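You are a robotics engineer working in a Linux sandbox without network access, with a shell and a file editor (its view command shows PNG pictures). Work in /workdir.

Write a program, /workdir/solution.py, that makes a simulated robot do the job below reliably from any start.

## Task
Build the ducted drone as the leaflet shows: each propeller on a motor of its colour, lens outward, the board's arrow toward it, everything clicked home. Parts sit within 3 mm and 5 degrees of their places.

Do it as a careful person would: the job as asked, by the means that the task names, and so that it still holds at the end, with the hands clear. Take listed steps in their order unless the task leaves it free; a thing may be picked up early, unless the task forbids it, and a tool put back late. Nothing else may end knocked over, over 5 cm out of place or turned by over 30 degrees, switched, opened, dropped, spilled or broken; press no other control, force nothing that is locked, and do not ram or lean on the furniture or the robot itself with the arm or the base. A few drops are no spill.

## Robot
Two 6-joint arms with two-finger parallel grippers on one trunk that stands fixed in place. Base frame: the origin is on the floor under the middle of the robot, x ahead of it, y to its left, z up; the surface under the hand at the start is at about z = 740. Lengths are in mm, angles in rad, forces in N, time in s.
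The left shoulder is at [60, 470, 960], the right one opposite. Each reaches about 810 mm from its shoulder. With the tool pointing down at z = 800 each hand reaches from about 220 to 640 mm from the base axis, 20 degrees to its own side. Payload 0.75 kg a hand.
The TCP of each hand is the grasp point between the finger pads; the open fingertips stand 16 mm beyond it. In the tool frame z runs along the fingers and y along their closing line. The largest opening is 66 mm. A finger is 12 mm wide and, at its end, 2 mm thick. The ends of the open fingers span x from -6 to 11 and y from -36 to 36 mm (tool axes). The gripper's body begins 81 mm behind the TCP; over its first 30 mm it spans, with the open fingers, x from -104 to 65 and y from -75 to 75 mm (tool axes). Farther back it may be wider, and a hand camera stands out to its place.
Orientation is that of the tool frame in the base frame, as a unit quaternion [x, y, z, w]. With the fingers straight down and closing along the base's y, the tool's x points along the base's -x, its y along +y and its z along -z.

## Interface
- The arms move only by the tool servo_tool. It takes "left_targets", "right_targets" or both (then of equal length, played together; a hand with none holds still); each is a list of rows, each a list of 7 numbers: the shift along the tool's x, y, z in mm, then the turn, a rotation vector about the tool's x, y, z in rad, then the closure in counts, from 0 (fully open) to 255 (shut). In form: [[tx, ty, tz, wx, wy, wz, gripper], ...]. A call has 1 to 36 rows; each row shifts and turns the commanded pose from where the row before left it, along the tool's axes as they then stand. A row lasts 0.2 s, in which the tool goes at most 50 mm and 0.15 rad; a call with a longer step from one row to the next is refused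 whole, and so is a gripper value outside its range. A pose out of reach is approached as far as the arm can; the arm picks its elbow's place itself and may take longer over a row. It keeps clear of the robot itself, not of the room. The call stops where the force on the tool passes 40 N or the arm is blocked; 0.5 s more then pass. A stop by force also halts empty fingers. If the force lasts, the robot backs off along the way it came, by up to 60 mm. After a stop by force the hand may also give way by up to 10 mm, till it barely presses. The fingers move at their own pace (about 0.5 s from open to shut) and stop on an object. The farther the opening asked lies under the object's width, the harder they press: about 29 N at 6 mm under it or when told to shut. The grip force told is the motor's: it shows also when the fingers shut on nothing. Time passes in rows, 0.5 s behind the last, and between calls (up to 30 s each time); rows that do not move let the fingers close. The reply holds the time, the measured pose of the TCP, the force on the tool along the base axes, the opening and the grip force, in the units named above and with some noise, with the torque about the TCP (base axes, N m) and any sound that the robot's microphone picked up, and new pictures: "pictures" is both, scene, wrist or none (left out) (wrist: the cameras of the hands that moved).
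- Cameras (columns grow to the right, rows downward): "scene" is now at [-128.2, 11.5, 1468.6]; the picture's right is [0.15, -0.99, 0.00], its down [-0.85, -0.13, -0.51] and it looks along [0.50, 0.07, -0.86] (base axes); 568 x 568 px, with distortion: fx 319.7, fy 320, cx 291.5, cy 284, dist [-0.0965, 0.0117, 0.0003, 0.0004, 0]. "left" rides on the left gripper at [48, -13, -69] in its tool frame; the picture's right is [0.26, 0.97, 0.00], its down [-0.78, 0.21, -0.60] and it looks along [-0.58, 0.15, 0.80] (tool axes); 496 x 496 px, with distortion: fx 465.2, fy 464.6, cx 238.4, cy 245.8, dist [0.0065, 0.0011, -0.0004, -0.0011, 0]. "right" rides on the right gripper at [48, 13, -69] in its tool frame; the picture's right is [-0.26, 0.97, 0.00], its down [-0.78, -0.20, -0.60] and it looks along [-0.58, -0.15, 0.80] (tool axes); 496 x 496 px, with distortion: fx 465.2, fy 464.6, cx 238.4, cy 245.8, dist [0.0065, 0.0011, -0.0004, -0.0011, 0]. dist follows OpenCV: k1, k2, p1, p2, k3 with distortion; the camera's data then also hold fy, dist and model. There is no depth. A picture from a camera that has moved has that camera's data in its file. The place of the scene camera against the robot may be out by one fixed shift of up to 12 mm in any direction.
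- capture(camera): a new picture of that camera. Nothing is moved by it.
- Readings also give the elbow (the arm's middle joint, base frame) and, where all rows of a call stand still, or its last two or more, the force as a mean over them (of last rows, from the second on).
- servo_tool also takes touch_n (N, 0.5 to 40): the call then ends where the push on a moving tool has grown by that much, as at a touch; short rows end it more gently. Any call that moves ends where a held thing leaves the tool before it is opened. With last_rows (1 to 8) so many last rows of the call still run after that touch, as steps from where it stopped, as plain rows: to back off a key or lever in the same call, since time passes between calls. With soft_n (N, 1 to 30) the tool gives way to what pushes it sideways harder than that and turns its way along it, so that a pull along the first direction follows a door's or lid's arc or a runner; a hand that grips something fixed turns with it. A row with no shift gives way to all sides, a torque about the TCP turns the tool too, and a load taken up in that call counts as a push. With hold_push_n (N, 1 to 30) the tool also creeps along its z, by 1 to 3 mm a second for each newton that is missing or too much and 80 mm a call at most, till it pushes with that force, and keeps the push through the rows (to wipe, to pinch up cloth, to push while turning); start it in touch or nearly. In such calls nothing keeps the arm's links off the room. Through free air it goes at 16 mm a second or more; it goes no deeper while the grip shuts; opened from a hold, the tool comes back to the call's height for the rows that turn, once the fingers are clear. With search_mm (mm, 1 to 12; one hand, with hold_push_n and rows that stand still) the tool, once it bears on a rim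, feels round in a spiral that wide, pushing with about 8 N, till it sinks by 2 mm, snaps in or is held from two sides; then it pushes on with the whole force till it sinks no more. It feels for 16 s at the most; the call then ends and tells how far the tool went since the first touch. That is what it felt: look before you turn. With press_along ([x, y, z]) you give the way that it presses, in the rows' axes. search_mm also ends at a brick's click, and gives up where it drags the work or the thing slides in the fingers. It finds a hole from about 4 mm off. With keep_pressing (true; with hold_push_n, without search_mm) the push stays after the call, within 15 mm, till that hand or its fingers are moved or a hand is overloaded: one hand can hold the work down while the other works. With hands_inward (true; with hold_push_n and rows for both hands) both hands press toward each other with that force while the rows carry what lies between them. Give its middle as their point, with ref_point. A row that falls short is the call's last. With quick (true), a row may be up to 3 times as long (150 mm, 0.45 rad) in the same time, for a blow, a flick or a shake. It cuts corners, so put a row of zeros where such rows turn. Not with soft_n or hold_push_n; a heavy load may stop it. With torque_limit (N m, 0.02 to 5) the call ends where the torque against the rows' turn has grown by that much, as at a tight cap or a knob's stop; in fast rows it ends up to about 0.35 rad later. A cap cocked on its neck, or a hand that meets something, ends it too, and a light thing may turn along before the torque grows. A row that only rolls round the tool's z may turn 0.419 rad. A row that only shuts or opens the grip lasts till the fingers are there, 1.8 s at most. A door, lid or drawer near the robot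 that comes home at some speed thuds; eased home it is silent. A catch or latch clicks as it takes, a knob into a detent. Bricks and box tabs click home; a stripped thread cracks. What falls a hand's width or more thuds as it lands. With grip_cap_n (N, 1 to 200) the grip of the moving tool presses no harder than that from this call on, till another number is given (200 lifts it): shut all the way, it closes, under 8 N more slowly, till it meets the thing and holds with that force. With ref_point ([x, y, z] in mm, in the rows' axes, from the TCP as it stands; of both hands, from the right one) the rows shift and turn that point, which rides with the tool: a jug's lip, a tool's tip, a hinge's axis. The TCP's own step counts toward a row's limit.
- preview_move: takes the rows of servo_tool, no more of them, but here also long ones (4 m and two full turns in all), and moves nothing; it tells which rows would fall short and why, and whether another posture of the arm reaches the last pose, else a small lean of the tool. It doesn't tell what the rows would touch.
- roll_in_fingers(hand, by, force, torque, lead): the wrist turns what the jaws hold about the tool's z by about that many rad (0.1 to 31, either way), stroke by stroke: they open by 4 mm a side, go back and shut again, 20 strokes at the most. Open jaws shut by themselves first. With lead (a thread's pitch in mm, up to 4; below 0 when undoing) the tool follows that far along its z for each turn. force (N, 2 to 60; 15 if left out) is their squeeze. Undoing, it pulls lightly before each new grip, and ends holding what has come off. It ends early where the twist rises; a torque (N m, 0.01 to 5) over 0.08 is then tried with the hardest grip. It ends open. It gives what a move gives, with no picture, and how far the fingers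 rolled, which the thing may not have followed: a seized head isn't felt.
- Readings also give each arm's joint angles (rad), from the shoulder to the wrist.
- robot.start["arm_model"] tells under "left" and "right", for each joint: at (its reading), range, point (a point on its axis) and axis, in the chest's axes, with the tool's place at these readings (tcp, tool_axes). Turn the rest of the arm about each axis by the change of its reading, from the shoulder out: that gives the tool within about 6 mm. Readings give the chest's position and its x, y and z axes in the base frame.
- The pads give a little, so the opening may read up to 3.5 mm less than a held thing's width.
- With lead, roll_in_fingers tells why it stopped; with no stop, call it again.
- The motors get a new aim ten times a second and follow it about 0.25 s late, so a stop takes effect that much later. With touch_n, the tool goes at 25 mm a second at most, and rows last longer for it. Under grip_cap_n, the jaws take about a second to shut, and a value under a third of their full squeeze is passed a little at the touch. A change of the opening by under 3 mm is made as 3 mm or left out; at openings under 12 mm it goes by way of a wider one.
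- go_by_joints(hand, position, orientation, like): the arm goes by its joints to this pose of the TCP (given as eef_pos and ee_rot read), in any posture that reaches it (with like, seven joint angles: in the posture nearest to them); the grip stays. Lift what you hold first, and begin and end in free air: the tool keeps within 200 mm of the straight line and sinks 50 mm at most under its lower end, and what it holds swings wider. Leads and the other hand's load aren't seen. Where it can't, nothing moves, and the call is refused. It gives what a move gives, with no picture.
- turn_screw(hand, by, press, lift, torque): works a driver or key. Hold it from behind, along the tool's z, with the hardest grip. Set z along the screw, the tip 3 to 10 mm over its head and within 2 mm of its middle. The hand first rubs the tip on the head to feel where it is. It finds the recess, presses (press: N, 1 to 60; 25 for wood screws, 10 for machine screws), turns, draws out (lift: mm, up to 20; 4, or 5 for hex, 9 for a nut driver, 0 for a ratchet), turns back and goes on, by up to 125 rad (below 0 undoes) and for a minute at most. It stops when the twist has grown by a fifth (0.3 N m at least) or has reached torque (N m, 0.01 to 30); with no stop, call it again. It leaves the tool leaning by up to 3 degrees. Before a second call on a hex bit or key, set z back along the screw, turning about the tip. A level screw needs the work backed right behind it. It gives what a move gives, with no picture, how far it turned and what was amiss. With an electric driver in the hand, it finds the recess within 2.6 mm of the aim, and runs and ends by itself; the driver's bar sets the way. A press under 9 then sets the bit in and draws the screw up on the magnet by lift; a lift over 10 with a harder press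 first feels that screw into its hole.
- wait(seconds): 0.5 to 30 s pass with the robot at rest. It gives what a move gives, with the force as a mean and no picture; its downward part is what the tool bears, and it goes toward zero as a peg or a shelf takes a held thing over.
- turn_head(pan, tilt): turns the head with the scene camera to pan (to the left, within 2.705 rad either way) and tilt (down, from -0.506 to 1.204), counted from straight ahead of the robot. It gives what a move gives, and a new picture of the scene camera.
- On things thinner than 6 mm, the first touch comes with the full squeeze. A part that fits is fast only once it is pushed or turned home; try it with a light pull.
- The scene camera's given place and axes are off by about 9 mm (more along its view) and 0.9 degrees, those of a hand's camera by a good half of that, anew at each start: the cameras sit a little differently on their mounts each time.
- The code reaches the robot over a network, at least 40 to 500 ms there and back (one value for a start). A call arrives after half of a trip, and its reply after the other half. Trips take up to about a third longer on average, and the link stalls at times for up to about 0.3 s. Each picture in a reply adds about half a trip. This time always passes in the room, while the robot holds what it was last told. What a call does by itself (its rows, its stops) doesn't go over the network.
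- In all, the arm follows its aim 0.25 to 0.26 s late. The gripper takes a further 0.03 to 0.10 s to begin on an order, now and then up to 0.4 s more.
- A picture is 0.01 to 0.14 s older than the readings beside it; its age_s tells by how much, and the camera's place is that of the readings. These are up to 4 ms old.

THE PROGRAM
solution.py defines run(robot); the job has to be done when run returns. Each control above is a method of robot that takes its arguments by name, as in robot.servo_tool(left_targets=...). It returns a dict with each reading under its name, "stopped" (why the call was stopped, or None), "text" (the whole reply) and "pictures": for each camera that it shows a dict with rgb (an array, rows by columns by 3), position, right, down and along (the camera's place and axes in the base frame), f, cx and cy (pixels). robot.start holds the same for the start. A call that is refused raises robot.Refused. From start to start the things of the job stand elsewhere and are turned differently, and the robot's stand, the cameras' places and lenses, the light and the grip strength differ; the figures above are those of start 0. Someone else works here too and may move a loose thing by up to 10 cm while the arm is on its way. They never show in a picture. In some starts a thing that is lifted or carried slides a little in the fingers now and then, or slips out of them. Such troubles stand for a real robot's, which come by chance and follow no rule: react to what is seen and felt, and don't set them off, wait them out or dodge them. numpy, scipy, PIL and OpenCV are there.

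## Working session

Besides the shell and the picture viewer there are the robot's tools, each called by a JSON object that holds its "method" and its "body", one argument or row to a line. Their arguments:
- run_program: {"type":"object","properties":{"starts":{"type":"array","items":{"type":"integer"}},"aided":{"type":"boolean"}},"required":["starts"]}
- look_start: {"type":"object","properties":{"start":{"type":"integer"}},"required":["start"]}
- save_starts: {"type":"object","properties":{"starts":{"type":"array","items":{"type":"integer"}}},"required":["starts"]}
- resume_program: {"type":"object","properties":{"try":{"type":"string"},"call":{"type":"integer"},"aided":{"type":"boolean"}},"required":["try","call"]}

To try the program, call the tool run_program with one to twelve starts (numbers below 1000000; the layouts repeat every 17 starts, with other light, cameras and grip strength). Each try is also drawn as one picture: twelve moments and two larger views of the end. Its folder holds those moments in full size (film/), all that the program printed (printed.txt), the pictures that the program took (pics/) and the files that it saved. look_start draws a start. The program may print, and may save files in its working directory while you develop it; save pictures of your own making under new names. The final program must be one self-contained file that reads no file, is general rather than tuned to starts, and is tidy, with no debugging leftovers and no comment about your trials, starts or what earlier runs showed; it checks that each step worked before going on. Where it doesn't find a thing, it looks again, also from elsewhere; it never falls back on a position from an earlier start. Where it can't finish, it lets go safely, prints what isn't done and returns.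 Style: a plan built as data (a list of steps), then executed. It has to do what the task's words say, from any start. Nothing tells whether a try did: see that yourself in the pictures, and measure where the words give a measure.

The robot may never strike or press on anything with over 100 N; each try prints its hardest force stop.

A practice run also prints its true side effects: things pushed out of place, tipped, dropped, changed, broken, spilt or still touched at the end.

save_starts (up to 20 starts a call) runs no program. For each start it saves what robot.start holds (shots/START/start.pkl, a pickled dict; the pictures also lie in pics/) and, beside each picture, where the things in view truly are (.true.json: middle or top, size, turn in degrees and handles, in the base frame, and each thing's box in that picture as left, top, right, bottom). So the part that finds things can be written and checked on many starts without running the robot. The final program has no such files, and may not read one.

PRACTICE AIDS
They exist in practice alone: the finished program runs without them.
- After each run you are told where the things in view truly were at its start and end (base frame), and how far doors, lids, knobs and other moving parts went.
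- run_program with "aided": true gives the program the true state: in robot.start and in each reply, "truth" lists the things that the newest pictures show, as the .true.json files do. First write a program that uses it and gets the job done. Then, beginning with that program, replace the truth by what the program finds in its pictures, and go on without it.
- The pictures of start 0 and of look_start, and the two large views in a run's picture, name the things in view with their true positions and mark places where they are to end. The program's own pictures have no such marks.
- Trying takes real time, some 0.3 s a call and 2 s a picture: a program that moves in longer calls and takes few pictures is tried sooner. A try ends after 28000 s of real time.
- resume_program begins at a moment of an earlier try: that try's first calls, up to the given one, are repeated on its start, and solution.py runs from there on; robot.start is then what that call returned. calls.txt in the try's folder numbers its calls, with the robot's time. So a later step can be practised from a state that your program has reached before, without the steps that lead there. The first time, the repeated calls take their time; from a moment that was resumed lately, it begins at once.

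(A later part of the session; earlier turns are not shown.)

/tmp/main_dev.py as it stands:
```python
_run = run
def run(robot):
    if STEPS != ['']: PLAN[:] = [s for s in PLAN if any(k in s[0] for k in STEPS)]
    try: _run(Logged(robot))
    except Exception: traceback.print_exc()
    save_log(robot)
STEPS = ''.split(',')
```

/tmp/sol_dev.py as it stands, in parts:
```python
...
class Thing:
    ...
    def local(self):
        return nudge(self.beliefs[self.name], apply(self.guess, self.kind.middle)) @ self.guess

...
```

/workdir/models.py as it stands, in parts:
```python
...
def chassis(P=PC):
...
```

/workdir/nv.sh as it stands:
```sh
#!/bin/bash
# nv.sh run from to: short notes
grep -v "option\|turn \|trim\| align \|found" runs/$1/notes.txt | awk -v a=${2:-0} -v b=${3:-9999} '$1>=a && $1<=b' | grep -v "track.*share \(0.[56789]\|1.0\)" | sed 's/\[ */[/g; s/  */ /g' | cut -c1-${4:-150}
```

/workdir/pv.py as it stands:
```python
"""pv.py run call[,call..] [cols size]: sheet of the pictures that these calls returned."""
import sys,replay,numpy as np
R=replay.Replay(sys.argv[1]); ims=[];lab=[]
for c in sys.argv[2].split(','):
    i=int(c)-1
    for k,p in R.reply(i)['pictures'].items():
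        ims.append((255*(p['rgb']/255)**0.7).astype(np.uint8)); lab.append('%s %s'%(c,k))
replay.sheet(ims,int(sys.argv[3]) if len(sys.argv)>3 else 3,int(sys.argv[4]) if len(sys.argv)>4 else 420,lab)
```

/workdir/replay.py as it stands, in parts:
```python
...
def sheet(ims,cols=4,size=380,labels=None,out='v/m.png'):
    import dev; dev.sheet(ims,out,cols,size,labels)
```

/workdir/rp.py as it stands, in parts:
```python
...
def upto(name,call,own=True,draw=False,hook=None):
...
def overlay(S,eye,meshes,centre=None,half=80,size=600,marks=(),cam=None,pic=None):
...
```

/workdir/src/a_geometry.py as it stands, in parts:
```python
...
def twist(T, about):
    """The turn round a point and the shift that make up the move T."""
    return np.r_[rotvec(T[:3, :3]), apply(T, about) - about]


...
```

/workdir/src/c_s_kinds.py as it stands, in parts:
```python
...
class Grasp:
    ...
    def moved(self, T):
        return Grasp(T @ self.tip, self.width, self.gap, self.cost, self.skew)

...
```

```bash
cd /workdir && cat src/d_robot.py
```

```text
# ====================================================================== the robot
class Filter:
    """A Kalman filter over named groups of six small unknowns."""

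    def __init__(self):
        self.slots, self.x, self.P = {}, np.zeros(0), np.zeros((0, 0))

    def __getitem__(self, key):
        return self.x[self.slots[key]]

    def reset(self, key, covariance):
        if key not in self.slots:
            self.slots[key] = slice(len(self.x), len(self.x) + 6)
            self.x, self.P = np.pad(self.x, (0, 6)), np.pad(self.P, (0, 6))
        self.loosen(key, covariance, keep=0.0)

    def loosen(self, key, covariance, keep=1.0):
        slot = self.slots[key]
        self.x[slot] *= keep
        self.P[slot] *= keep
        self.P[:, slot] *= keep
        self.P[slot, slot] += covariance

    def rows(self, terms):
        H = np.zeros((6, len(self.x)))
        for key, slopes in terms:
            H[:, self.slots[key]] += slopes
        return H

    def update(self, H, noise, info, residual):
        """Take in a fit that was made under this filter's prior; residual() tells how far it lies from the estimate."""
        S = H @ self.P @ H.T + noise
        gain, left_over = self.P @ H.T @ np.linalg.inv(S), noise @ np.linalg.solve(S, residual())
        for _ in range(3):
            self.x += gain @ (residual() - left_over)
        across = H @ self.P
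        self.P -= across.T @ np.linalg.solve(np.eye(6) + info @ S, info) @ across
        self.P = (self.P + self.P.T) / 2


class Thing:
    """A thing whose pose is estimated: in the base frame, or in the hand that holds it."""

    def __init__(self, name, kind, beliefs, side=0):
        self.name, self.kind, self.beliefs = name, kind, beliefs
        self.mesh, self.cloud = kind.mesh, kind.mesh.cloud()
        self.holder = self.guess = self.seat = self.clicks = None
        self.last, self.tried = np.array([450, 280 * side, TABLE]), []

    def lose(self):
        """Forget the pose, but keep where to begin looking."""
        self.last = np.r_[self.middle[:2], TABLE]
        self.holder = self.guess = None

    def put(self, T, doubt, holder=None):
        """Start anew from a pose in the base frame; doubt is given in the holder's axes."""
        self.holder, self.guess = holder, T if holder is None else inv(holder.tip) @ T
        self.beliefs.reset(self.name, doubt)

    @property
    def local(self):
        return nudge(self.beliefs[self.name], apply(self.guess, self.kind.middle)) @ self.guess

    @property
    def pose(self):
        return self.local if self.holder is None else self.holder.tip @ self.local

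    @property
    def middle(self):
        return apply(self.pose, self.kind.middle)

    def slopes(self, point):
        if self.holder is None:
            return [(self.name, lever(np.eye(3), self.middle, point))]
        return [(self.name, lever(self.holder.tip[:3, :3], self.middle, point))] + self.holder.slopes(point)


class Head:
    """The scene camera."""

    def __init__(self, robot, beliefs):
        self.robot, self.beliefs, self.picture, self.angles = robot, beliefs, None, None

    def look(self, pan, tilt):
        if self.angles == (pan, tilt):
            reply = self.robot.capture(camera='scene')
        else:
            reply, self.angles = self.robot.turn_head(pan=pan, tilt=tilt), (pan, tilt)
            self.beliefs.reset('head', spread(0.8, 10))
        self.picture = Picture(reply['pictures']['scene'], self.picture and self.picture.white)

    @property
    def camera(self):
        return self.picture.pose @ nudge(self.beliefs['head'])

    def camera_slopes(self, point):
        return [('head', lever(self.camera[:3, :3], self.camera[:3, 3], point))]


HAND_BALLS = np.array([(x, side * y, z, radius) for side in (1, -1) for x, y, z, radius in
                       ((0, 30, -16, 32), (-4, 38, -60, 46), (32, 28, -106, 40), (-109, 42, -110, 10))])
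BASE_FRONT, BASE_TOP = 162.0, 825.0


def base_room(tips):
    """How far a hand at these poses stays from the robot's own base."""
    centres = tips[..., :3, :3] @ HAND_BALLS[:, :3].T + tips[..., :3, 3:]
    ahead, over = centres[..., 0, :] - BASE_FRONT, centres[..., 2, :] - BASE_TOP
    distance = np.where((ahead > 0) & (over > 0), np.hypot(ahead, over), np.maximum(ahead, over))
    return (distance - HAND_BALLS[:, 3]).min(-1)


class Arm:
    """One arm. Its joints are waist, shoulder, elbow, roll, wrist and twist; q holds their readings."""

    ELBOW, FOREARM, HAND, TIP = np.array([59.55, 0, 300]), 300.0, 199.7, flat(2.5, 0, 16)
    LOW, HIGH = np.array([-2.6, -1.0, 0.4, -2.8, 0.25, -2.9]), np.array([2.6, 1.19, 2.6, 2.8, 2.1, 2.9])
    STIFFNESS = np.array([150, 265, 227, 40, 100, 20]) * 1e3
    SLACK, SCATTER = np.array([1, 7, 4, 1, 3, 1]) / 1000, np.array([1.6, 4, 5, 2.5, 4.5, 3]) / 1000
    DRIFT = spread(0.35, 1.0)

    def __init__(self, robot, side, beliefs):
        self.robot, self.side, self.beliefs, start = robot, side, beliefs, robot.start
        self.shoulder = np.add(start['arm_model'][side]['point'][1], (0, 0, start['chest position'][2]))
        self.signs = np.array([-1, 1, 1, -1, 1, -1] if side == 'left' else [1] * 6)
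        self.read(start)
        self.picture = Picture(start['pictures'][side])
        self.picture.fresh = False
        self.mount = inv(self.forward(self.q)[0] @ self.TIP) @ self.picture.pose
        self.aim, self.closure, self.clicks, self.grasp = self.forward(self.q)[0], 0, 0, None
        self.way, self.learned, self.astray = np.ones(6), {1: np.zeros(6), -1: np.zeros(6)}, False
        beliefs.reset(side + ' joints', np.diag(np.radians([1, 1, 1, 2, 2, 4]) ** 2))
        beliefs.reset(side + ' tool', spread(0.7, 2))
        beliefs.reset(side + ' drift', self.DRIFT)
        beliefs.reset(side + ' mount', spread(0.35, (3.5, 3.5, 8)))
        self.fingers = Thing(side + ' fingers', FINGERS, beliefs)
        self.fingers.put(self.tip, spread(0.05, 0.05), self)

    # ---- kinematics
    def forward(self, q):
        """The TCP's pose at these joint angles, and its turn and shift for each joint's turn."""
        waist = rz(q[0])
        upper = waist @ ry(q[1])
        fore = upper @ ry(q[2] - np.pi / 2)
        rolled = fore @ rx(q[3])
        hand = rolled @ ry(q[4])
        elbow = self.shoulder + upper @ self.ELBOW
        wrist = elbow + fore[:, 0] * self.FOREARM
        tcp = wrist + hand[:, 0] * self.HAND
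        axes = np.array([UP, waist[:, 1], waist[:, 1], fore[:, 0], rolled[:, 1], hand[:, 0]])
        arms = tcp - np.array([self.shoulder, self.shoulder, elbow, wrist, wrist, wrist])
        return pose(hand @ rx(q[5]) @ ry(np.pi / 2), tcp), np.vstack([axes.T, np.cross(axes, arms).T])

    def inverse(self, tcp):
        """Joint angles for one TCP pose or a stack of them; NaN where it is too far."""
        x, y, z = np.moveaxis(tcp[..., :3, 3] - self.HAND * tcp[..., :3, 2] - self.shoulder, -1, 0)
        out, upper, fore = np.hypot(x, y), length(self.ELBOW), self.FOREARM
        far, bend = np.hypot(out, z), np.arctan2(self.ELBOW[0], self.ELBOW[2])
        far = np.where((far < upper + fore - 0.5) & (far > 50), far, np.nan)
        waist = np.arctan2(y, x)
        shoulder = np.arctan2(out, z) - np.arccos((upper ** 2 + far ** 2 - fore ** 2) / (2 * upper * far)) - bend
        elbow = np.pi - np.arccos((upper ** 2 + fore ** 2 - far ** 2) / (2 * upper * fore)) + bend
        c, s, cp, sp = np.cos(waist), np.sin(waist), np.sin(shoulder + elbow), -np.cos(shoulder + elbow)
        axes = np.stack([c * cp, s * cp, -sp, -s, c, 0 * c, c * sp, s * sp, cp], -1).reshape(np.shape(c) + (3, 3))
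        M = axes @ tcp[..., :3, :3]
        return np.stack([waist, shoulder, elbow, np.arctan2(M[..., 1, 2], -M[..., 2, 2]),
                         np.arccos(np.clip(M[..., 0, 2], -1, 1)), np.arctan2(M[..., 0, 1], -M[..., 0, 0])], -1)

    @property
    def extra(self):
        return self.TIP @ nudge(self.beliefs[self.side + ' tool'] + self.beliefs[self.side + ' drift'])

    def tip_at(self, q):
        return self.forward(q + self.beliefs[self.side + ' joints'])[0] @ self.extra

    def solve(self, tip):
        """The readings at which the fingertips truly have this pose."""
        return self.inverse(tip @ inv(self.extra)) - self.beliefs[self.side + ' joints']

    def allows(self, q):
        return ((q > self.LOW) & (q < self.HIGH)).all(-1)

    def strain(self, tips):
        """How awkward poses are for the arm: 0 if easy, infinite if it can't take them."""
        q, room = self.solve(tips), base_room(raised(tips, -15))
        near = np.clip(1 - np.minimum(q - self.LOW, self.HIGH - q) / (0.3, 0.2, 0.3, 0.5, 0.25, 0.5), 0, 1)
        cost = near ** 2 @ (30, 30, 40, 30, 30, 30) + np.abs(q[..., 5]) + np.clip(30 - room, 0, None) ** 2 / 12
        return np.where(self.allows(q) & (room > 8), cost, np.inf)

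    @property
    def tip(self):
        return self.tip_at(self.q)

    @property
    def camera(self):
        return self.tip @ self.mount @ nudge(self.beliefs[self.side + ' mount'])

    def slopes(self, point):
        tcp, jacobian = self.forward(self.q + self.beliefs[self.side + ' joints'])
        tip = tcp @ self.extra
        local = lever(tip[:3, :3], tip[:3, 3], point)
        return [(self.side + ' joints', lever(np.eye(3), tcp[:3, 3], point) @ jacobian),
                (self.side + ' tool', local), (self.side + ' drift', local)]

    def allow_flex(self):
        """Allow for the arm giving under a load where its readings do not show it."""
        self.beliefs.loosen(self.side + ' drift', spread(0.25, 1.0))

    def sees(self, point, margin):
        return self.picture.fresh and self.picture.shows(apply(inv(self.camera), point), margin)

    def swung(self, q, rise):
        """The readings at which the shoulder alone has raised the hand by so much."""
        return q + np.eye(6)[1] * rise / self.forward(q)[1][5, 1]

    def camera_slopes(self, point):
        camera = self.camera
        return self.slopes(point) + [(self.side + ' mount', lever(camera[:3, :3], camera[:3, 3], point))]

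    # ---- readings
    def read(self, reply):
        """Take in a reply; the TCP's position sharpens the rounded joint angles."""
        q = np.array(reply[self.side + '_joint angles'])[[0, 1, 3, 4, 5, 6]] * self.signs
        tcp, jacobian = self.forward(q)
        told = pose(Rotation.from_quat(reply[self.side + '_ee_rot']).as_matrix(), reply[self.side + '_eef_pos'])
        weights = np.repeat([1000, 12], 3)
        rows = np.vstack([weights[:, None] * jacobian, 2000 * np.eye(6)])
        self.q = q + np.linalg.lstsq(rows, np.r_[weights * twist(told @ inv(tcp), tcp[:3, 3]), np.zeros(6)], rcond=None)[0]
        self.gap = reply[self.side + '_grip_width']
        self.stopped = reply['stopped'] or next((key for key in reply if 'out of reach' in key), None)
        self.force = np.array(reply[self.side + '_ft_force'])

    def take(self, reply):
        before = self.q
        self.read(reply)
        keep = np.exp(-length(self.q - before) / 0.7 - 0.003)
        self.beliefs.loosen(self.side + ' drift', (1 - keep ** 2) * self.DRIFT, keep)
        self.clicks += any(sound in str(reply.get('heard')) for sound in ('snap', 'click'))
        self.picture.fresh = self.side in reply.get('pictures', {})
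        if self.picture.fresh:
            self.picture = Picture(reply['pictures'][self.side], self.picture.white)
            self.picture.fresh = True
        self.fingers.mesh = fingers_shape(self.gap)
        if self.stopped:
            self.aim, self.astray = self.forward(self.q)[0], True

    # ---- moves
    def lag(self, q, way):
        """How far each joint comes to rest from its aim after turning the given way (-1 to 1)."""
        load = np.sin(q[1] + 0.2) + 0.7 * np.sin(q[1] + q[2])
        rising = np.array([-3, 4, -1, -4, -8, -5]) / 1000 + self.learned[1]
        falling = np.array([3, 12 + 21 * load, 17, 4, 4, 5]) / 1000 + self.learned[-1]
        return falling + (rising - falling) * (1 + way) / 2

    def send(self, aims, still=0, look=False, **limits):
        """Lead the motors' aim through these joint angles, a row for each."""
        rows = []
        for q in aims:
            start, end = self.aim, self.forward(q)[0]
            turn, shift = rotvec(start[:3, :3].T @ end[:3, :3]), end[:3, 3] - start[:3, 3]
            n = int(max(length(turn) / 0.148, length(shift) / 49)) + 1
            rows += [[*((start[:3, :3] @ rot(turn * i / n)).T @ shift / n), *(turn / n)] for i in range(n)]
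            self.aim = end
        rows = [[*map(float, row), self.closure] for row in rows + [[0] * 6] * still]
        while rows:
            pictures = 'wrist' if look and len(rows) <= 36 else 'none'
            self.take(self.robot.servo_tool(**{self.side + '_targets': rows[:36]}, pictures=pictures, **limits))
            rows = [] if self.stopped else rows[36:]

    def follow(self, path, trust=0.4, **options):
        """Move through these joint readings, leading each joint by its lag, and learn the lag anew.

        A joint that is to stay has its aim drawn back a little, so that it does not slip on.
        """
        start, way = self.q, np.zeros(6)
        idle, aims = self.inverse(self.aim) - self.way * self.SLACK, []
        for i, q in enumerate(path):
            ahead = path[min(i + 1, len(path) - 1)] - (path[i - 2] if i > 1 else start)
            way = np.where(np.abs(ahead) > 0.001, np.sign(ahead), way)
            aims.append(np.where(way == 0, idle + q - start, q - self.lag(q, way)))
        self.send(aims, **options)
        self.way = way
        self.astray |= trust > 0 and np.abs(self.q - path[-1]).max() > 0.035
        for sign in 1, -1:
            surprise = np.clip(self.q - path[-1], -0.012, 0.012) * (way == sign) * (not self.stopped)
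            self.learned[sign] = np.clip(self.learned[sign] + trust * surprise, -0.015, 0.015)

    def route(self, start, goal, speed):
        """Joint readings from start to the pose goal, a row apart, with the fingertips on a straight line."""
        end, origin = self.solve(goal), self.tip_at(start)[:3, 3]
        if not self.allows(end):
            raise Setback(f'the {self.side} arm cannot reach')
        rows = max(length(goal[:3, 3] - origin) / speed, np.abs(end - start).max() / 0.12)
        time = np.linspace(0, 1, int(1.25 * rows + 2.5) + 1)[1:]
        share = 0.5 * time + 0.25 * (1 - np.cos(np.pi * time))
        blended = start + share[:, None] * (end - start)
        tips = np.array([self.tip_at(q) for q in blended])
        tips[:, :3, 3] = origin + share[:, None] * (goal[:3, 3] - origin)
        lifts = np.arange(0, 90, 5)
        tips[:-1, 2, 3] += lifts[np.argmax([base_room(raised(tips[:-1], lift)) > 5 for lift in lifts], axis=0)]
        straight = self.solve(tips)
        smooth = self.allows(straight[len(share) // 4:]).all() and np.abs(straight - blended).max() < 0.6
        return list(straight if smooth else blended)

    def move(self, *goals, speed=40.0, **options):
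        """Go through these poses in free air."""
        path = [self.q]
        for goal in goals:
            path += self.route(path[-1], goal, speed)
        self.follow(path[1:], **options)
        if self.stopped:
            raise Setback(f'the {self.side} arm was stopped: {self.stopped}')

    def trim(self, goal, point, slack, tries=5):
        """Bring the hand nearer to goal() with those joints that promise most; slack is the spread allowed at point."""
        weights = np.diag(slack) ** -0.5
        for _ in range(tries):
            error = weights * twist(goal() @ inv(self.tip), point)
            if np.abs(error).max() < 1:
                return
            jacobian, options = weights[:, None] * self.slopes(point)[0][1], []
            for used in list(itertools.product((0, 1), repeat=6))[1:]:
                J = jacobian * used
                step = np.linalg.solve(J.T @ J + 300 * np.eye(6), J.T @ error)
                left_over = ((error - J @ step) ** 2).sum() + ((J * self.SCATTER) ** 2).sum() / 3
                options.append((left_over + 99 * (np.abs(step).max() < 0.002), step))
            step = min(options, key=lambda option: option[0])[1]
            q0, w0 = self.q, self.way  # dev
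            self.follow([self.q + step * 0.6, self.q + step], trust=0.5, still=1)
            note('   trim', error / weights * DEG, 'way', w0.astype(int), 'ask', np.round(1000 * step, 1), 'got', np.round(1000 * (self.q - q0), 1))  # dev

    def press(self, point, force, rows=4, **options):
        """Press straight down on a point by leading each joint as far as its softness asks."""
        lead = self.slopes(point)[0][1][5] * -force / self.STIFFNESS
        start = self.inverse(self.aim)
        end = np.where(np.abs(lead) > 0.003, self.q + lead - self.lag(self.q, np.sign(lead)), start)
        self.send([start + (end - start) * (i + 1) / rows for i in range(rows)], **options)

    def relax(self):
        """Stop pressing, without a move."""
        self.send([self.q - self.lag(self.q, 0)])
        self.way = np.zeros(6)

    def look(self):
        self.send([], still=1, look=True)

    def ask_gap(self, gap):
        """Set the opening that the fingers take during the next rows."""
        self.closure = int(np.clip(round(255 * (1 - gap / 66)), 0, 255))

    def set_gap(self, gap, **options):
        self.ask_gap(gap)
        self.send([], still=3, **options)

    def jump(self, tip):
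        """Go to a pose by the joints, which also makes the motors' aim known."""
        q = self.solve(tip)
        aim = self.forward(q - self.lag(q, 0))[0]
        reply = self.robot.go_by_joints(hand=self.side, position=aim[:3, 3].tolist(),
                                        orientation=Rotation.from_matrix(aim[:3, :3]).as_quat().tolist(),
                                        like=np.insert(q * self.signs, 2, 0).tolist())
        self.aim, self.astray, self.way = aim, False, np.zeros(6)
        self.take(reply)
```

```bash
cd /workdir && ls runs | tail -12; ./nv.sh 016_start26 0 75 170
```

```text
015_start12
015_start9
016_start17
016_start18
016_start20
016_start24
016_start26
016_start27
016_start28
016_start29
016_start31
016_start32
 0 STEP look over the table time 0
 11 STEP slide the chassis within easy reach time 53
 11 workplace (340.0 20.0 740.0) yaw -178.5 tilt 0.0 left cost 13 from 677 free 18
 18 grip chassis gap 17.00 off [0.11 0.12 -0.28 0.58 0.25 1.25]
 22 STEP fit the flight board time 92
 22 taking flight board 2.38 right
 29 grip flight board gap 27.50 off [0.49 -0.6 0.26 -0.61 -0.8 0.69]
 32 went to 39.00 [0.01 0.01 -0.51 -0.39 0.36 34.7 ] [-3.4 -4.4 1.3]
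 33 went to 19.00 [-0.19 0.42 -0.21 -1.6 -0.88 16.07] [-1.5 -1.7 1. ]
 36 went to 8.00 [0.43 -0.07 -0.05 0.67 0.89 6.85] [-3.3 -4.8 0.4]
 37 went to 0.00 [0.16 0.14 0.34 -0.08 -0.33 0.57] [0.7 -0.8 6.3]
 38 pressed 7 [339.88 21.66 747.58] [-4.6 -7.7 10.2] 27.50
 41 checked [0.27 0.11 0.35 -0.2 -0.31 0.5 ]
 41 STEP fit the nose camera time 151
 41 taking nose camera 3.43 right
 43 track right nose camera share 0.00 hits 0 odd 0.0 blur 4/1 [0. -0. 0. -0. 0. -0.] (498.1 -228.7 745.2) yaw -63.4 tilt 0.7
 43 track right nose camera share 0.00 hits 0 odd 0.0 blur 19/3 [0. -0. -0. -0. -0. 0.] (498.1 -228.7 745.2) yaw -63.4 tilt 0.7
 43 track right nose camera share 0.00 hits 0 odd 0.0 blur 71/25 [0. -0. 0. -0. 0. -0.] (498.1 -228.7 745.2) yaw -63.4 tilt 0.7
 43 SETBACK the nose camera is not where it was 
 47 taking nose camera 5.16 right
 51 grip nose camera gap 20.80 off [0.02 -0.07 -0.21 -0.17 0.37 -0.89]
 54 went to 33.20 [0.53 -0.18 -0.22 -1.65 2.04 29.58] [0.7 0.5 1.9]
 55 went to 13.20 [-0.12 -1.71 0.28 0.33 -1.85 12.92] [1. 1.9 0.7]
 69 went to 2.20 [1.48 -0.73 -0.92 -1.08 -0.34 6.4 ] [-3.7 -7.9 6. ]
 70 went to 0.00 [-0.24 0.4 -0.21 -1.02 -0.67 6.54] [2.5 6.1 0.6]
 71 went to 0.00 [-0.18 0.32 0.3 -0.48 -0.76 6.44] [-0.8 -4.1 9.7]
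 72 went to 0.00 [-0.08 0.21 0.38 -0.54 -0.78 6.48] [-4.2 -8.9 10. ]
 74 went to 13.20 [-0.53 0.28 0.38 -1.14 -2.34 12.71] [-0.3 -0.2 1.6]
 75 went to 2.20 [-0.11 0.25 0.22 -0.76 -0.74 6.52] [-1.4 -5.1 6.1]
```

```bash
cd /workdir && awk '$1>=41 && $1<=76' runs/016_start26/notes.txt | sed 's/\[ */[/g; s/  */ /g' | cut -c1-170 | grep -v trim | head -90; ls runs/016_start26; python pv.py 016_start26 43,47,48,50,53,54,55,69,72
```

```text
 41 track right chassis share 0.89 hits 459 odd 1.5 blur 0/0 [-0.01 -0.17 -0.03 -0.49 0.16 -0.4 ] (340.6 20.7 740.6) yaw -178.2 tilt 0.2
 41 track right flight board share 0.97 hits 117 odd 0.1 blur 16/1 [0.38 0.03 -0.04 -0.26 -0.15 0.16] (340.5 21.1 747.7) yaw -177.8 tilt 0.3
 41 checked [0.27 0.11 0.35 -0.2 -0.31 0.5 ]
 41 STEP fit the nose camera time 151
 41 taking nose camera 3.43 right
 42 track right right fingers share 0.95 hits 194 odd 0.2 blur 0/0 [-0.01 -0.06 0.19 -0. -0. -0.03] (499.2 -228.2 827.0) yaw -63.3 tilt 179.3
 42 track right nose camera share 0.97 hits 111 odd 2.9 blur 8/1 [0.22 -0.42 -0.48 1.31 2.02 0.52] (496.7 -227.3 745.7) yaw -63.3 tilt 0.5
 42 turn nose camera [90. 32. 64. 29.]
 43 track right nose camera share 0.00 hits 0 odd 0.0 blur 4/1 [0. -0. 0. -0. 0. -0.] (498.1 -228.7 745.2) yaw -63.4 tilt 0.7
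 43 track right nose camera share 0.00 hits 0 odd 0.0 blur 19/3 [0. -0. -0. -0. -0. 0.] (498.1 -228.7 745.2) yaw -63.4 tilt 0.7
 43 track right nose camera share 0.00 hits 0 odd 0.0 blur 71/25 [0. -0. 0. -0. 0. -0.] (498.1 -228.7 745.2) yaw -63.4 tilt 0.7
 43 SETBACK the nose camera is not where it was 
 47 option right nose camera share 1.00 hits 33 odd 0.3 blur 26/3 [0.72 -2.84 2.29 0.97 -0.6 -0.59] (422.1 -209.2 745.1) yaw -156.2 tilt 1.2
 47 option right nose camera share 1.00 hits 34 odd 2.7 blur 26/9 [0.66 -7.56 8.72 1.47 -0.63 -0.66] (420.9 -208.7 745.2) yaw -66.1 tilt 1.2
 47 option right nose camera share 1.00 hits 33 odd 4.0 blur 26/5 [0.6 -8.92 10.71 1.99 -0.46 -0.16] (422.0 -209.0 744.9) yaw -155.7 tilt 1.1
 47 option right nose camera share 1.00 hits 32 odd 1.0 blur 26/3 [0.87 3.11 -6.02 -0.05 -0.72 -1.14] (422.3 -209.4 745.5) yaw -156.9 tilt 1.3
 47 option right nose camera share 0.80 hits 33 odd 0.9 blur 26/5 [0.64 -4.65 4.29 2.1 -0.78 0.61] (420.2 -208.1 744.1) yaw 113.8 tilt 1.4
 47 turn nose camera [28. 6. 23. 28.]
 47 found right nose camera share 1.00 hits 31 odd 0.0 blur 26/3 [0.25 -0.57 0.42 -0.2 0.02 -0.61] (421.2 -209.1 745.7) yaw -66.7 tilt 1.5
 47 taking nose camera 5.16 right
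 48 track right right fingers share 0.96 hits 188 odd 0.2 blur 0/0 [-0. -0.09 0.18 -0. 0. -0.03] (421.5 -208.8 828.0) yaw -66.7 tilt 173.3
 48 track right nose camera share 1.00 hits 86 odd 0.3 blur 13/3 [0.49 0.05 0.46 -0.25 0.48 0.11] (421.3 -208.7 745.9) yaw -67.0 tilt 1.7
 48 turn nose camera [83. 39. 67. 41.]
 49 track right nose camera share 0.90 hits 140 odd 1.8 blur 4/1 [0.09 0.13 0.39 0.4 0.76 0.51] (420.6 -208.3 746.0) yaw -67.2 tilt 1.6
 49 turn nose camera [99. 26. 74. 24.]
 50 track right nose camera share 0.86 hits 167 odd 0.5 blur 4/1 [0.29 -0.04 0.22 0.12 0.31 0.05] (420.6 -208.6 746.1) yaw -67.3 tilt 1.6
 51 grip nose camera gap 20.80 off [0.02 -0.07 -0.21 -0.17 0.37 -0.89]
 53 track right nose camera share 0.74 hits 137 odd 0.3 blur 6/3 [0.37 -0.47 0.17 -0.17 -0.4 0.09] (421.5 -209.6 790.2) yaw -67.7 tilt 2.1
 54 track right nose camera share 0.60 hits 104 odd 0.5 blur 0/0 [0.08 0.02 0.28 -0.06 0.01 -0.34] (283.4 17.3 779.0) yaw -178.4 tilt 0.2
 54 track right nose camera share 0.57 hits 100 odd 0.1 blur 8/1 [0.11 -0.03 0.33 -0.07 0.01 -0.42] (283.3 17.3 779.1) yaw -178.4 tilt 0.2
 54 track right nose camera share 0.67 hits 106 odd 0.1 blur 33/21 [0.33 1.1 0.23 -0.04 -0. -0.24] (283.4 17.5 779.0) yaw -177.6 tilt 0.7
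 54 track right chassis share 0.89 hits 489 odd 4.9 blur 8/3 [0.24 0.37 0.15 0.47 0.4 -2.76] (338.6 21.4 742.5) yaw -178.1 tilt 0.4
 54 went to 33.20 [0.53 -0.18 -0.22 -1.65 2.04 29.58] [0.7 0.5 1.9]
 55 track right nose camera share 0.55 hits 83 odd 0.3 blur 0/0 [0.06 0.01 -0.09 -0.05 0.03 -0.27] (283.7 20.6 759.7) yaw -177.8 tilt 0.6
 55 track right nose camera share 0.68 hits 101 odd 2.2 blur 8/1 [1.81 -0.78 -0.66 -0.08 -0.03 -1.91] (282.1 20.6 760.8) yaw -177.9 tilt 1.8
 55 track right nose camera share 0.77 hits 113 odd 0.8 blur 33/21 [2.87 1.33 -0.28 0.34 -0.07 -2.68] (281.5 21.6 761.4) yaw -176.6 tilt 3.1
 55 track right chassis share 0.89 hits 494 odd 1.4 blur 0/0 [0.12 0.03 0.01 0.1 0.13 -0.66] (339.5 20.6 740.9) yaw -178.2 tilt 0.1
 55 went to 13.20 [-0.12 -1.71 0.28 0.33 -1.85 12.92] [1. 1.9 0.7]
 57 track right nose camera share 0.64 hits 95 odd 0.2 blur 0/0 [-0.12 -0.02 -0.09 -0.01 -0.04 0.29] (284.1 20.4 758.9) yaw -178.2 tilt 0.5
 57 track right nose camera share 0.73 hits 109 odd 5.6 blur 8/1 [2.97 -0.88 -1.44 -0.05 -0.07 -3. ] (281.0 20.5 761.2) yaw -177.8 tilt 3.8
 57 track right chassis share 0.89 hits 466 odd 0.6 blur 0/0 [0.07 -0. 0.02 0.18 0.28 -0.1 ] (340.0 20.6 740.6) yaw -178.2 tilt 0.1
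 57 align [2.02 -3.66 -0.41 2.82 1.11 -0.25]
 62 track right nose camera share 0.68 hits 114 odd 1.7 blur 0/0 [-0.39 -1.05 -0.89 -0.07 0.06 -0.18] (283.4 21.3 759.7) yaw -178.7 tilt 1.7
 62 track right nose camera share 0.69 hits 111 odd 1.4 blur 9/3 [-0.56 -1.42 -1.14 -0.15 0.11 -0.25] (283.4 21.1 759.8) yaw -178.9 tilt 2.2
 62 track right nose camera share 0.69 hits 110 odd 0.5 blur 35/15 [-0.63 -2.15 -1.55 -0.24 0.12 -0.33] (283.3 20.9 759.8) yaw -179.2 tilt 3.0
 62 track right chassis share 0.88 hits 460 odd 0.5 blur 4/1 [0.12 -0.07 0.06 -0.11 0.18 -0.31] (339.6 20.3 740.7) yaw -178.3 tilt 0.1
 62 align [1.92 -0.51 0.43 0.19 -0.41 -0.04]
 68 track right nose camera share 0.69 hits 106 odd 0.2 blur 0/0 [0.06 -0. 0.19 0.05 -0.04 0.07] (283.4 20.4 757.2) yaw -179.5 tilt 1.3
 68 track right nose camera share 0.69 hits 108 odd 0.0 blur 9/3 [0.16 -0.01 0.16 0.05 -0.05 0.05] (283.3 20.4 757.2) yaw -179.5 tilt 1.4
 68 track right nose camera share 0.72 hits 107 odd 0.0 blur 35/25 [0.83 -0.31 -0.18 0. -0.09 -0.48] (282.7 20.3 757.6) yaw -179.4 tilt 2.2
 68 track right chassis share 0.89 hits 480 odd 0.1 blur 0/0 [0.09 -0.04 0.03 0. -0. 0.01] (339.8 20.4 740.3) yaw -178.3 tilt 0.1
 68 align [1.48 -1.05 1.12 0.07 -0.01 -0.03]
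 69 track right nose camera share 0.77 hits 103 odd 0.5 blur 0/0 [-0.26 -0.08 0. 0.03 -0. 0.35] (283.9 19.1 753.8) yaw -179.2 tilt 1.6
 69 track right chassis share 0.88 hits 444 odd 0.1 blur 6/3 [0.05 0.01 0.04 0.06 0.01 -0.27] (339.6 20.5 740.5) yaw -178.3 tilt 0.1
 69 went to 2.20 [1.48 -0.73 -0.92 -1.08 -0.34 6.4 ] [-3.7 -7.9 6. ]
 70 track right nose camera share 0.74 hits 110 odd 0.2 blur 0/0 [-0.17 -0.09 -0.05 0.05 0.05 -0. ] (284.0 19.6 754.3) yaw -178.5 tilt 0.5
 70 track right chassis share 0.90 hits 461 odd 0.2 blur 7/3 [0.02 0.04 -0.01 0.34 0.3 -0.17] (339.9 20.7 740.7) yaw -178.2 tilt 0.1
 70 went to 0.00 [-0.24 0.4 -0.21 -1.02 -0.67 6.54] [2.5 6.1 0.6]
 71 track right nose camera share 0.79 hits 101 odd 0.1 blur 0/0 [0.04 -0.23 -0.15 0.01 -0.01 0. ] (283.2 19.9 753.6) yaw -178.0 tilt 0.2
 71 track right chassis share 0.91 hits 460 odd 0.2 blur 6/3 [-0.03 -0. 0.03 0.4 -0.27 0.03] (339.7 20.9 740.2) yaw -178.3 tilt 0.0
 71 went to 0.00 [-0.18 0.32 0.3 -0.48 -0.76 6.44] [-0.8 -4.1 9.7]
 72 track right nose camera share 0.73 hits 91 odd 0.1 blur 0/0 [-0.06 -0.18 -0.12 0.02 0. 0.04] (283.5 19.6 753.8) yaw -178.0 tilt 0.2
 72 track right chassis share 0.88 hits 447 odd 0.1 blur 6/3 [0.04 -0.12 0.12 -0.02 0.05 0.18] (339.9 20.5 740.3) yaw -178.4 tilt 0.1
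 72 went to 0.00 [-0.08 0.21 0.38 -0.54 -0.78 6.48] [-4.2 -8.9 10. ]
 74 track right nose camera share 0.71 hits 119 odd 0.3 blur 0/0 [-0.21 -0.2 0.01 0.02 0.04 0.11] (284.0 21.3 760.3) yaw -178.1 tilt 0.6
 74 track right nose camera share 0.69 hits 113 odd 0.5 blur 9/1 [-0.96 0.05 0.46 0.04 0.04 0.86] (284.8 21.3 759.8) yaw -178.3 tilt 1.4
 74 track right nose camera share 0.67 hits 112 odd 0.3 blur 35/25 [-2.08 0.92 1.41 0.12 0.01 2.29] (286.2 21.5 758.9) yaw -178.4 tilt 3.2
 74 track right chassis share 0.89 hits 475 odd 0.5 blur 0/0 [0.02 -0.03 0.06 0.14 0.19 -0.23] (339.8 20.6 740.7) yaw -178.4 tilt 0.1
 74 went to 13.20 [-0.53 0.28 0.38 -1.14 -2.34 12.71] [-0.3 -0.2 1.6]
 75 track right nose camera share 0.76 hits 99 odd 0.1 blur 0/0 [0.01 -0.15 0.01 0. -0.01 0.05] (283.4 19.7 754.0) yaw -178.3 tilt 0.2
 75 track right chassis share 0.89 hits 450 odd 0.1 blur 6/3 [0.04 -0.05 0.01 0.05 -0.05 -0.22] (339.6 20.6 740.5) yaw -178.4 tilt 0.1
 75 went to 2.20 [-0.11 0.25 0.22 -0.76 -0.74 6.52] [-1.4 -5.1 6.1]
 76 track right nose camera share 0.79 hits 102 odd 0.3 blur 0/0 [-0.14 -0.13 -0.02 0.02 0.03 0.17] (283.8 19.7 753.8) yaw -178.3 tilt 0.4
 76 track right chassis share 0.90 hits 454 odd 0.0 blur 6/3 [-0.02 0. -0.04 0.1 0.08 0.05] (339.9 20.6 740.4) yaw -178.3 tilt 0.0
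 76 went to 0.00 [-0.08 0.34 0.17 -0.81 -0.71 6.45] [-1.6 -4.3 9.7]
calls.txt
film
film.png
log.pkl
notes.txt
pics
printed.txt
solution.py
```

View /workdir/v/m.png

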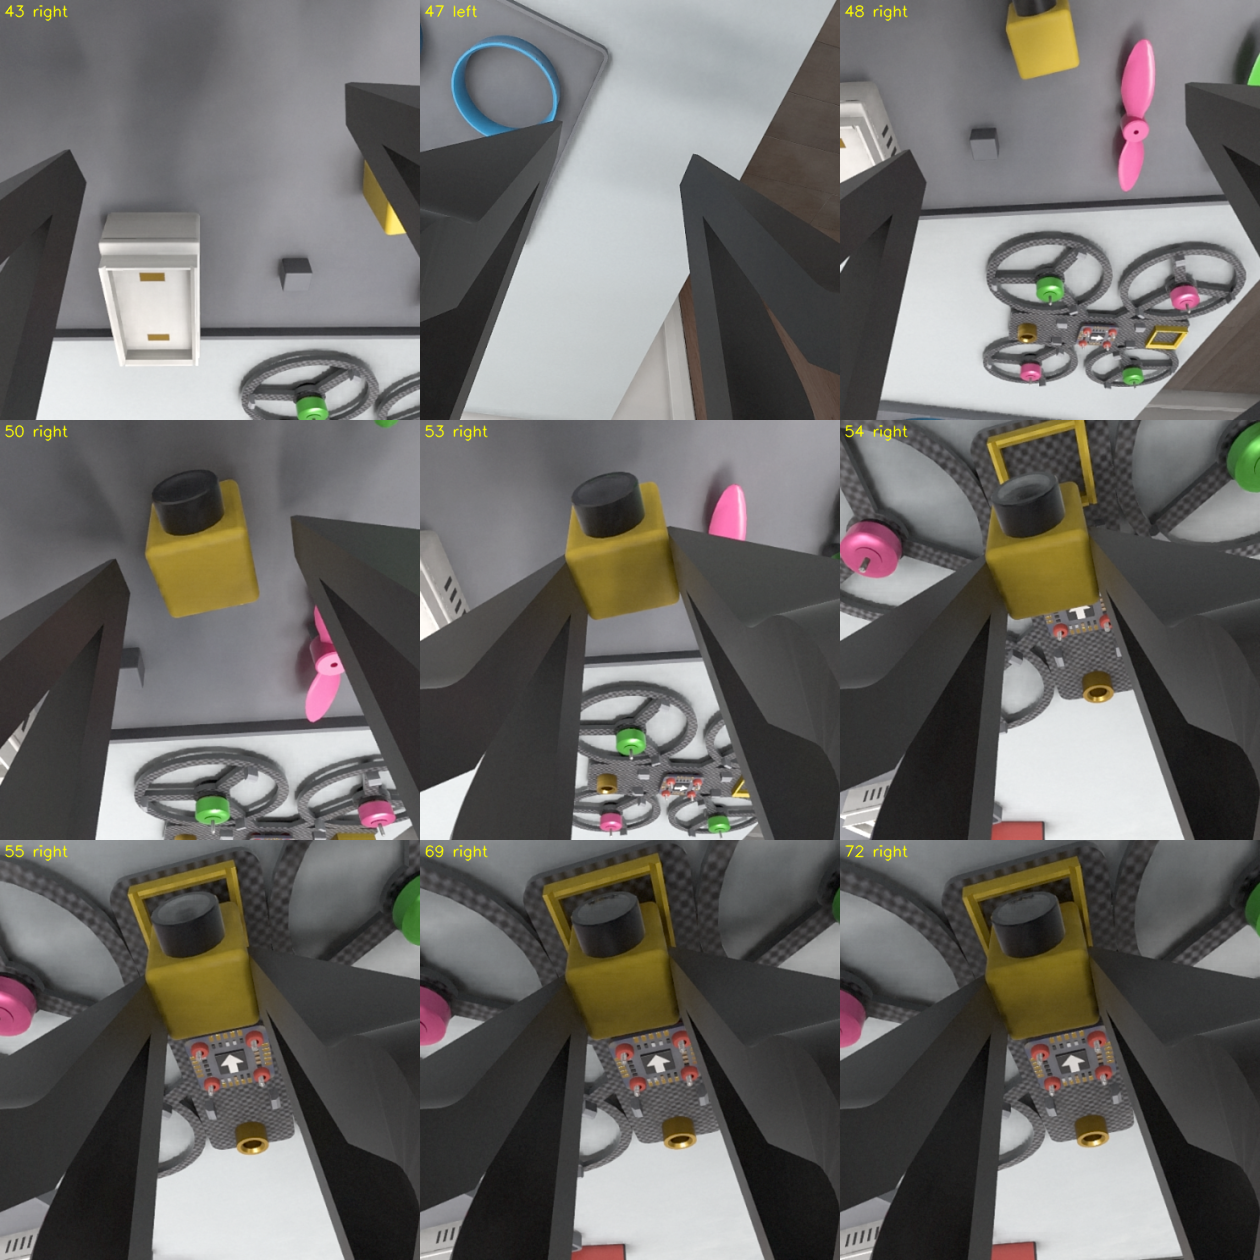

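```bash
cd /workdir && cat src/b_shapes.py
```

```text
# ====================================================================== shapes
PLAIN, LIGHT, BLACK, SLATE, DULL, WHITE, PINK, GREEN, YELLOW, GOLD, BLUE, RED, PURPLE = range(13)
HUES = {PINK: (337, 15), GREEN: (112, 30), YELLOW: (45, 14), GOLD: (37, 16), BLUE: (203, 18), RED: (3, 14),
        PURPLE: (272, 24)}
SHADES = {BLACK: 0, SLATE: 2, DULL: 3, LIGHT: 4, WHITE: 4}


class Mesh:
    """Quads with a material each, and the edges between them with the quad on either side."""

    def __init__(self, points, quads, material, edges, sides):
        self.points, self.quads, self.material, self.edges, self.sides = points, quads, material, edges, sides
        corners = points[quads]
        normals = np.cross(corners[:, 2] - corners[:, 0], corners[:, 3] - corners[:, 1])
        self.normals = normals / (np.linalg.norm(normals, axis=1, keepdims=True) + 1e-12)
        self.heights = (self.normals * corners[:, 0]).sum(1)

    def moved(self, T):
        return Mesh(apply(T, self.points), self.quads, self.material, self.edges, self.sides)

    def at(self, x=0.0, y=0.0, z=0.0, degrees=0.0):
        return self.moved(flat(x, y, z, degrees))

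    def cloud(self):
        """Points along all edges, a few millimetres apart."""
        a, b = self.points[self.edges].transpose(1, 0, 2)
        count = np.ceil(np.linalg.norm(b - a, axis=1) / 3 + 1e-6).astype(int)
        edge = np.repeat(np.arange(len(a)), count)
        share = (np.arange(len(edge)) - np.repeat(np.cumsum(count) - count, count)) / count[edge]
        points = a[edge] + share[:, None] * (b - a)[edge]
        return points[np.unique(np.round(points / 3), axis=0, return_index=True)[1]]


def loft(loops, materials):
    """A skin over closed loops that run anticlockwise, from the underside to the top."""
    loops = np.array(loops, float)
    bands, n = len(loops) - 1, loops.shape[1]
    b, i = np.divmod(np.arange(bands * n), n)
    here, on = b * n + i, b * n + (i + 1) % n
    edges = np.r_[np.c_[here, on], np.c_[here, here + n]]
    sides = np.r_[np.c_[here, (here - n) % (bands * n)], np.c_[here, b * n + (i - 1) % n]]
    return Mesh(loops.reshape(-1, 3), np.c_[here, on, on + n, here + n],
                np.repeat(np.broadcast_to(materials, bands), n), edges, sides)


def join(meshes):
    points = np.cumsum([0] + [len(m.points) for m in meshes])
    quads = np.cumsum([0] + [len(m.quads) for m in meshes])
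    return Mesh(np.vstack([m.points for m in meshes]), np.vstack([m.quads + a for m, a in zip(meshes, points)]),
                np.hstack([m.material for m in meshes]), np.vstack([m.edges + a for m, a in zip(meshes, points)]),
                np.vstack([m.sides + a for m, a in zip(meshes, quads)]))


def lathe(profile, materials, n=24):
    """A turned body from (radius, height) pairs."""
    a = np.arange(n) * 2 * np.pi / n
    swell = 1 + (np.pi / n) ** 2 / 3
    return loft([np.c_[swell * r * np.cos(a), swell * r * np.sin(a), np.full(n, z)] for r, z in profile], materials)


def block(half_x, half_y, radius, profile, materials):
    """A body with a rounded oblong section from (inset, height) pairs; an inset of None closes it."""
    per = 4 if radius else 1
    a = np.radians(np.repeat([0, 90, 180, 270], per) + np.tile(np.linspace(0, 90, per), 4))
    sx, sy = np.repeat([1, -1, -1, 1], per), np.repeat([1, 1, -1, -1], per)
    loops = []
    for inset, z in profile:
        if inset is None:
            loops.append(np.tile([0, 0, z], (len(a), 1)))
        else:
            r = max(radius - inset, 0.01) if radius else 0
            loops.append(np.c_[sx * (half_x - inset - r) + r * np.cos(a), sy * (half_y - inset - r) + r * np.sin(a),
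                               np.full(len(a), z)])
    return loft(loops, materials)


def box(half_x, half_y, low, high, materials, radius=0.0):
    return block(half_x, half_y, radius, [(None, low), (0, low), (0, high), (None, high)], materials)


def cylinder(radius, low, high, materials, n=24):
    return lathe([(0, low), (radius, low), (radius, high), (0, high)], materials, n)


def patch(corners, z, material):
    loop = np.c_[np.array(corners, float), np.full(len(corners), z)]
    middle = np.tile(loop.mean(0), (len(loop), 1))
    return loft([middle, loop, middle], material)


def oblong(half_x, half_y):
    return [(half_x, half_y), (-half_x, half_y), (-half_x, -half_y), (half_x, -half_y)]


# Each part has its underside at z = 0 and x toward the drone's nose.
MOTORS = {(47, 64): PINK, (47, -64): GREEN, (-47, 64): GREEN, (-47, -64): PINK}
NOSE, TAIL, DECK, BELL_TOP, POCKET = 57.0, -56.0, 7.0, 19.7, 26.0


def chassis_shape():
    top = [PLAIN, PLAIN, SLATE]
    frame = block(13.1, 14.1, 0, [(2.5, 0), (0, 0), (0, 5.2), (1.1, 5.2), (2.5, 3.8), (2.5, 0)], YELLOW)
    socket = lathe([(4.7, 0), (7.5, 0), (7.5, 9), (5.8, 9), (4.7, 7.9), (4.7, 0)], GOLD)
    parts = [box(71, 21, -4, 0, top, 6).at(1), frame.at(NOSE), socket.at(TAIL)]
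    for (x, y), colour in MOTORS.items():
        pod = [lathe([(37.4, -4), (42.85, -4), (42.85, 0), (37.4, 0), (37.4, -4)], top + [PLAIN], 48),
               cylinder(4, -DECK, -4, PLAIN, 6), cylinder(10.3, -4, 0, PLAIN, 12), cylinder(8.2, 0, 3.6, PLAIN, 12),
               lathe([(0, 3.6), (9.2, 3.6), (9.2, 10.7), (7.2, 12.7), (0, 12.7)], colour), cylinder(1, 12.7, 20, PLAIN, 6)]
        for turn, half in (0, 32), (120, 19.2), (-120, 19.2):
            spoke = join([box(half, 3.55, -4, 0, top).at(half), box(1.5, 3.5, 0, 6, PLAIN).at(38.5)])
            pod.append(spoke.at(degrees=heading((-x, -y)) + turn))
        parts += [join(pod).at(x, y), cylinder(1.2, 0, 11, PLAIN, 6).at(*np.sign([x, y]) * 10),
                  box(2, 1.5, 0, 9, PLAIN).at(*np.sign([x, y]) * (31.5, 14.5))]
    return join(parts).at(z=DECK)


def board_shape():
    grommet = lathe([(0, 4.3), (3.04, 4.3), (3.04, 6.5), (2.54, 7), (0, 7)], RED, 16)
    return join([box(14.5, 14.5, 2.7, 4.3, PLAIN, 2.5), box(5.5, 5.5, 4.3, 5.7, BLACK),
                 patch([(5.2, 0), (-0.1, 4.5), (-0.1, -4.5)], 5.8, WHITE), patch(oblong(2.6, 1.6), 5.8, WHITE).at(-2.6)]
                + [grommet.at(x, y) for x, y in oblong(10, 10)])


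def camera_shape():
    profile = [(None, 0), (1.8, 0), (0.5, 0.5), (0, 1.8), (0, 24.2), (0.5, 25.5), (1.8, 26), (None, 26)]
    return join([block(10, 11, 1.8, profile, YELLOW), cylinder(6.8, 0, 8, BLACK).moved(pose(ry(np.pi / 2), (10, 0, 15.7)))])


def canopy_shape():
    parts = [block(38, 19, 2, [(None, 0), (0, 0), (0, 18), (1, 19), (None, 19)], [PLAIN, DULL, WHITE, WHITE]),
             block(32.05, 18.1, 0, [(2.5, 19), (0, 19), (0, 26.2), (1.1, 26.2), (2.5, 24.8), (2.5, 19)], WHITE)]
    vent = patch(oblong(1.2, 4), 19.1, BLACK).moved(pose(rx(np.pi / 2), (0, 0, 8)))
    half = join([patch(oblong(2.5, 5), 19.2, GOLD).at(20)] + [vent.at(x) for x in range(-18, 19, 6)])
    return join(parts + [half, half.at(degrees=180)])


def antenna_shape():
    return join([lathe([(0, 0), (3, 0), (3.8, 0.8), (3.8, 12), (0, 12)], GOLD, 16), cylinder(2.2, 12, 35, BLACK, 10),
                 lathe([(0, 35), (5.7, 35), (7.8, 37.1), (7.8, 52.9), (5.7, 55), (0, 55)], PURPLE)])


def propeller_shape(colour, hand):
    pitch, loops = rx(hand * np.radians(19)), []
    for r, half in (4.5, 0), (4.5, 2.7), (11, 5.5), (18, 6.7), (25, 6), (32, 4.4), (35.5, 3), (37.5, 0):
        thick = 0.6 if half else 0
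        loops.append(np.array([(r, half, 0), (r, 0, thick), (r, -half, 0), (r, 0, -thick)]) @ pitch.T + (0, 0, 4.6))
    blade = loft(loops, colour)
    hub = lathe([(0, 0), (5.35, 0), (5.35, 9), (1.05, 9), (0, 9)], [colour, colour, colour, PLAIN])
    return join([hub, blade, blade.at(degrees=180)])


def duct_shape():
    return lathe([(40, 0), (42.5, 0), (43, 24), (40, 24), (40, 0)], BLUE, 64)


def battery_shape():
    profile = [(None, -29), (1, -29), (0, -28), (0, -26.8), (0, 26.8), (0, 28), (1, 29), (None, 29)]
    return block(12, 15, 1.6, profile, [PLAIN] * 3 + [RED] + [PLAIN] * 3).moved(pose(ry(np.pi / 2), (0, 0, 12)))


def tray_shape(half_x, half_y, stands=()):
    tile = patch(oblong(half_x / 5 - 0.6, half_y / 5 - 0.6), 5, SLATE)
    floor = [tile.at((half_x - 3) * i / 5, (half_y - 3) * j / 5) for i in range(-4, 5, 2) for j in range(-4, 5, 2)]
    walls = [box(half / 5, 1.5, 0, 11, SLATE).at(half * i / 5, away - 1.5).at(degrees=turn) for i in range(-4, 5, 2)
             for half, away, turns in ((half_x, half_y, (0, 180)), (half_y, half_x, (90, 270))) for turn in turns]
    return join(floor + walls + [cylinder(radius, 5, top, PLAIN, 8).at(x, y) for x, y, radius, top in stands])


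def fingers_shape(gap):
    sections = [(-76, -32, 24, 4.5, 30, 30), (-63, -30, 24.3, 4.5, 30, 30), (-52.6, -23.7, 15.2, 5.1, 25.4, 20),
                (0, -5, 5, -0.07, 1.65, 1.65)]
    loops = [[(front, inner, z), (front, outer, z), (back, outer_back, z), (back, inner, z)]
             for z, back, front, inner, outer, outer_back in sections]
    loops = np.array([[(0, 10, -76)] * 4] + loops + [[(0, 1, 0)] * 4]) + (0, gap / 2, 0)
    return join([loft(side, [PLAIN] * 3 + [BLACK] * 2) for side in (loops, loops[:, ::-1] * (1, -1, 1))])
```

```bash
cd /workdir && cat > t15.py <<'E'
import rp,replay,sys,numpy as np,cv2
name,key=sys.argv[1],sys.argv[2]; calls=list(map(int,sys.argv[3].split(','))); half=int(sys.argv[4]) if len(sys.argv)>4 else 110
ims=[];lab=[]
def hook(S,i):
    if i in calls:
        b=S.OPT['b']; w=b.world; t=w.things[key]
        arm=t.holder or max(w.arms,key=lambda a:a.picture.fresh)
        if t.guess is None: return
        ims.append(rp.overlay(S,arm,[t.mesh.moved(t.pose),w.chassis.mesh.moved(w.chassis.pose)],t.middle,half,600)); lab.append(str(i))
        if t.holder: print(i,'held',np.round(S.twist(t.local@arm.grasp.tip,np.zeros(3))*S.DEG,2))
S,b=rp.upto(name,max(calls)+1,hook=hook,own=len(sys.argv)<6)
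replay.sheet(ims,2 if len(ims)<5 else 3,600 if len(ims)<5 else 430,lab)
E
python t15.py 016_start26 "nose camera" 50,53,55,72
```

```text
43 Setback on the way to fit the nose camera: the nose camera is not where it was
53 held [ 0.13  0.45  0.61  0.47 -0.08  1.18]
55 held [ 0.48  2.38  0.67  1.56  0.07 -0.3 ]
72 held [ 2.17  5.39  0.24  3.1   0.34 -2.4 ]
```

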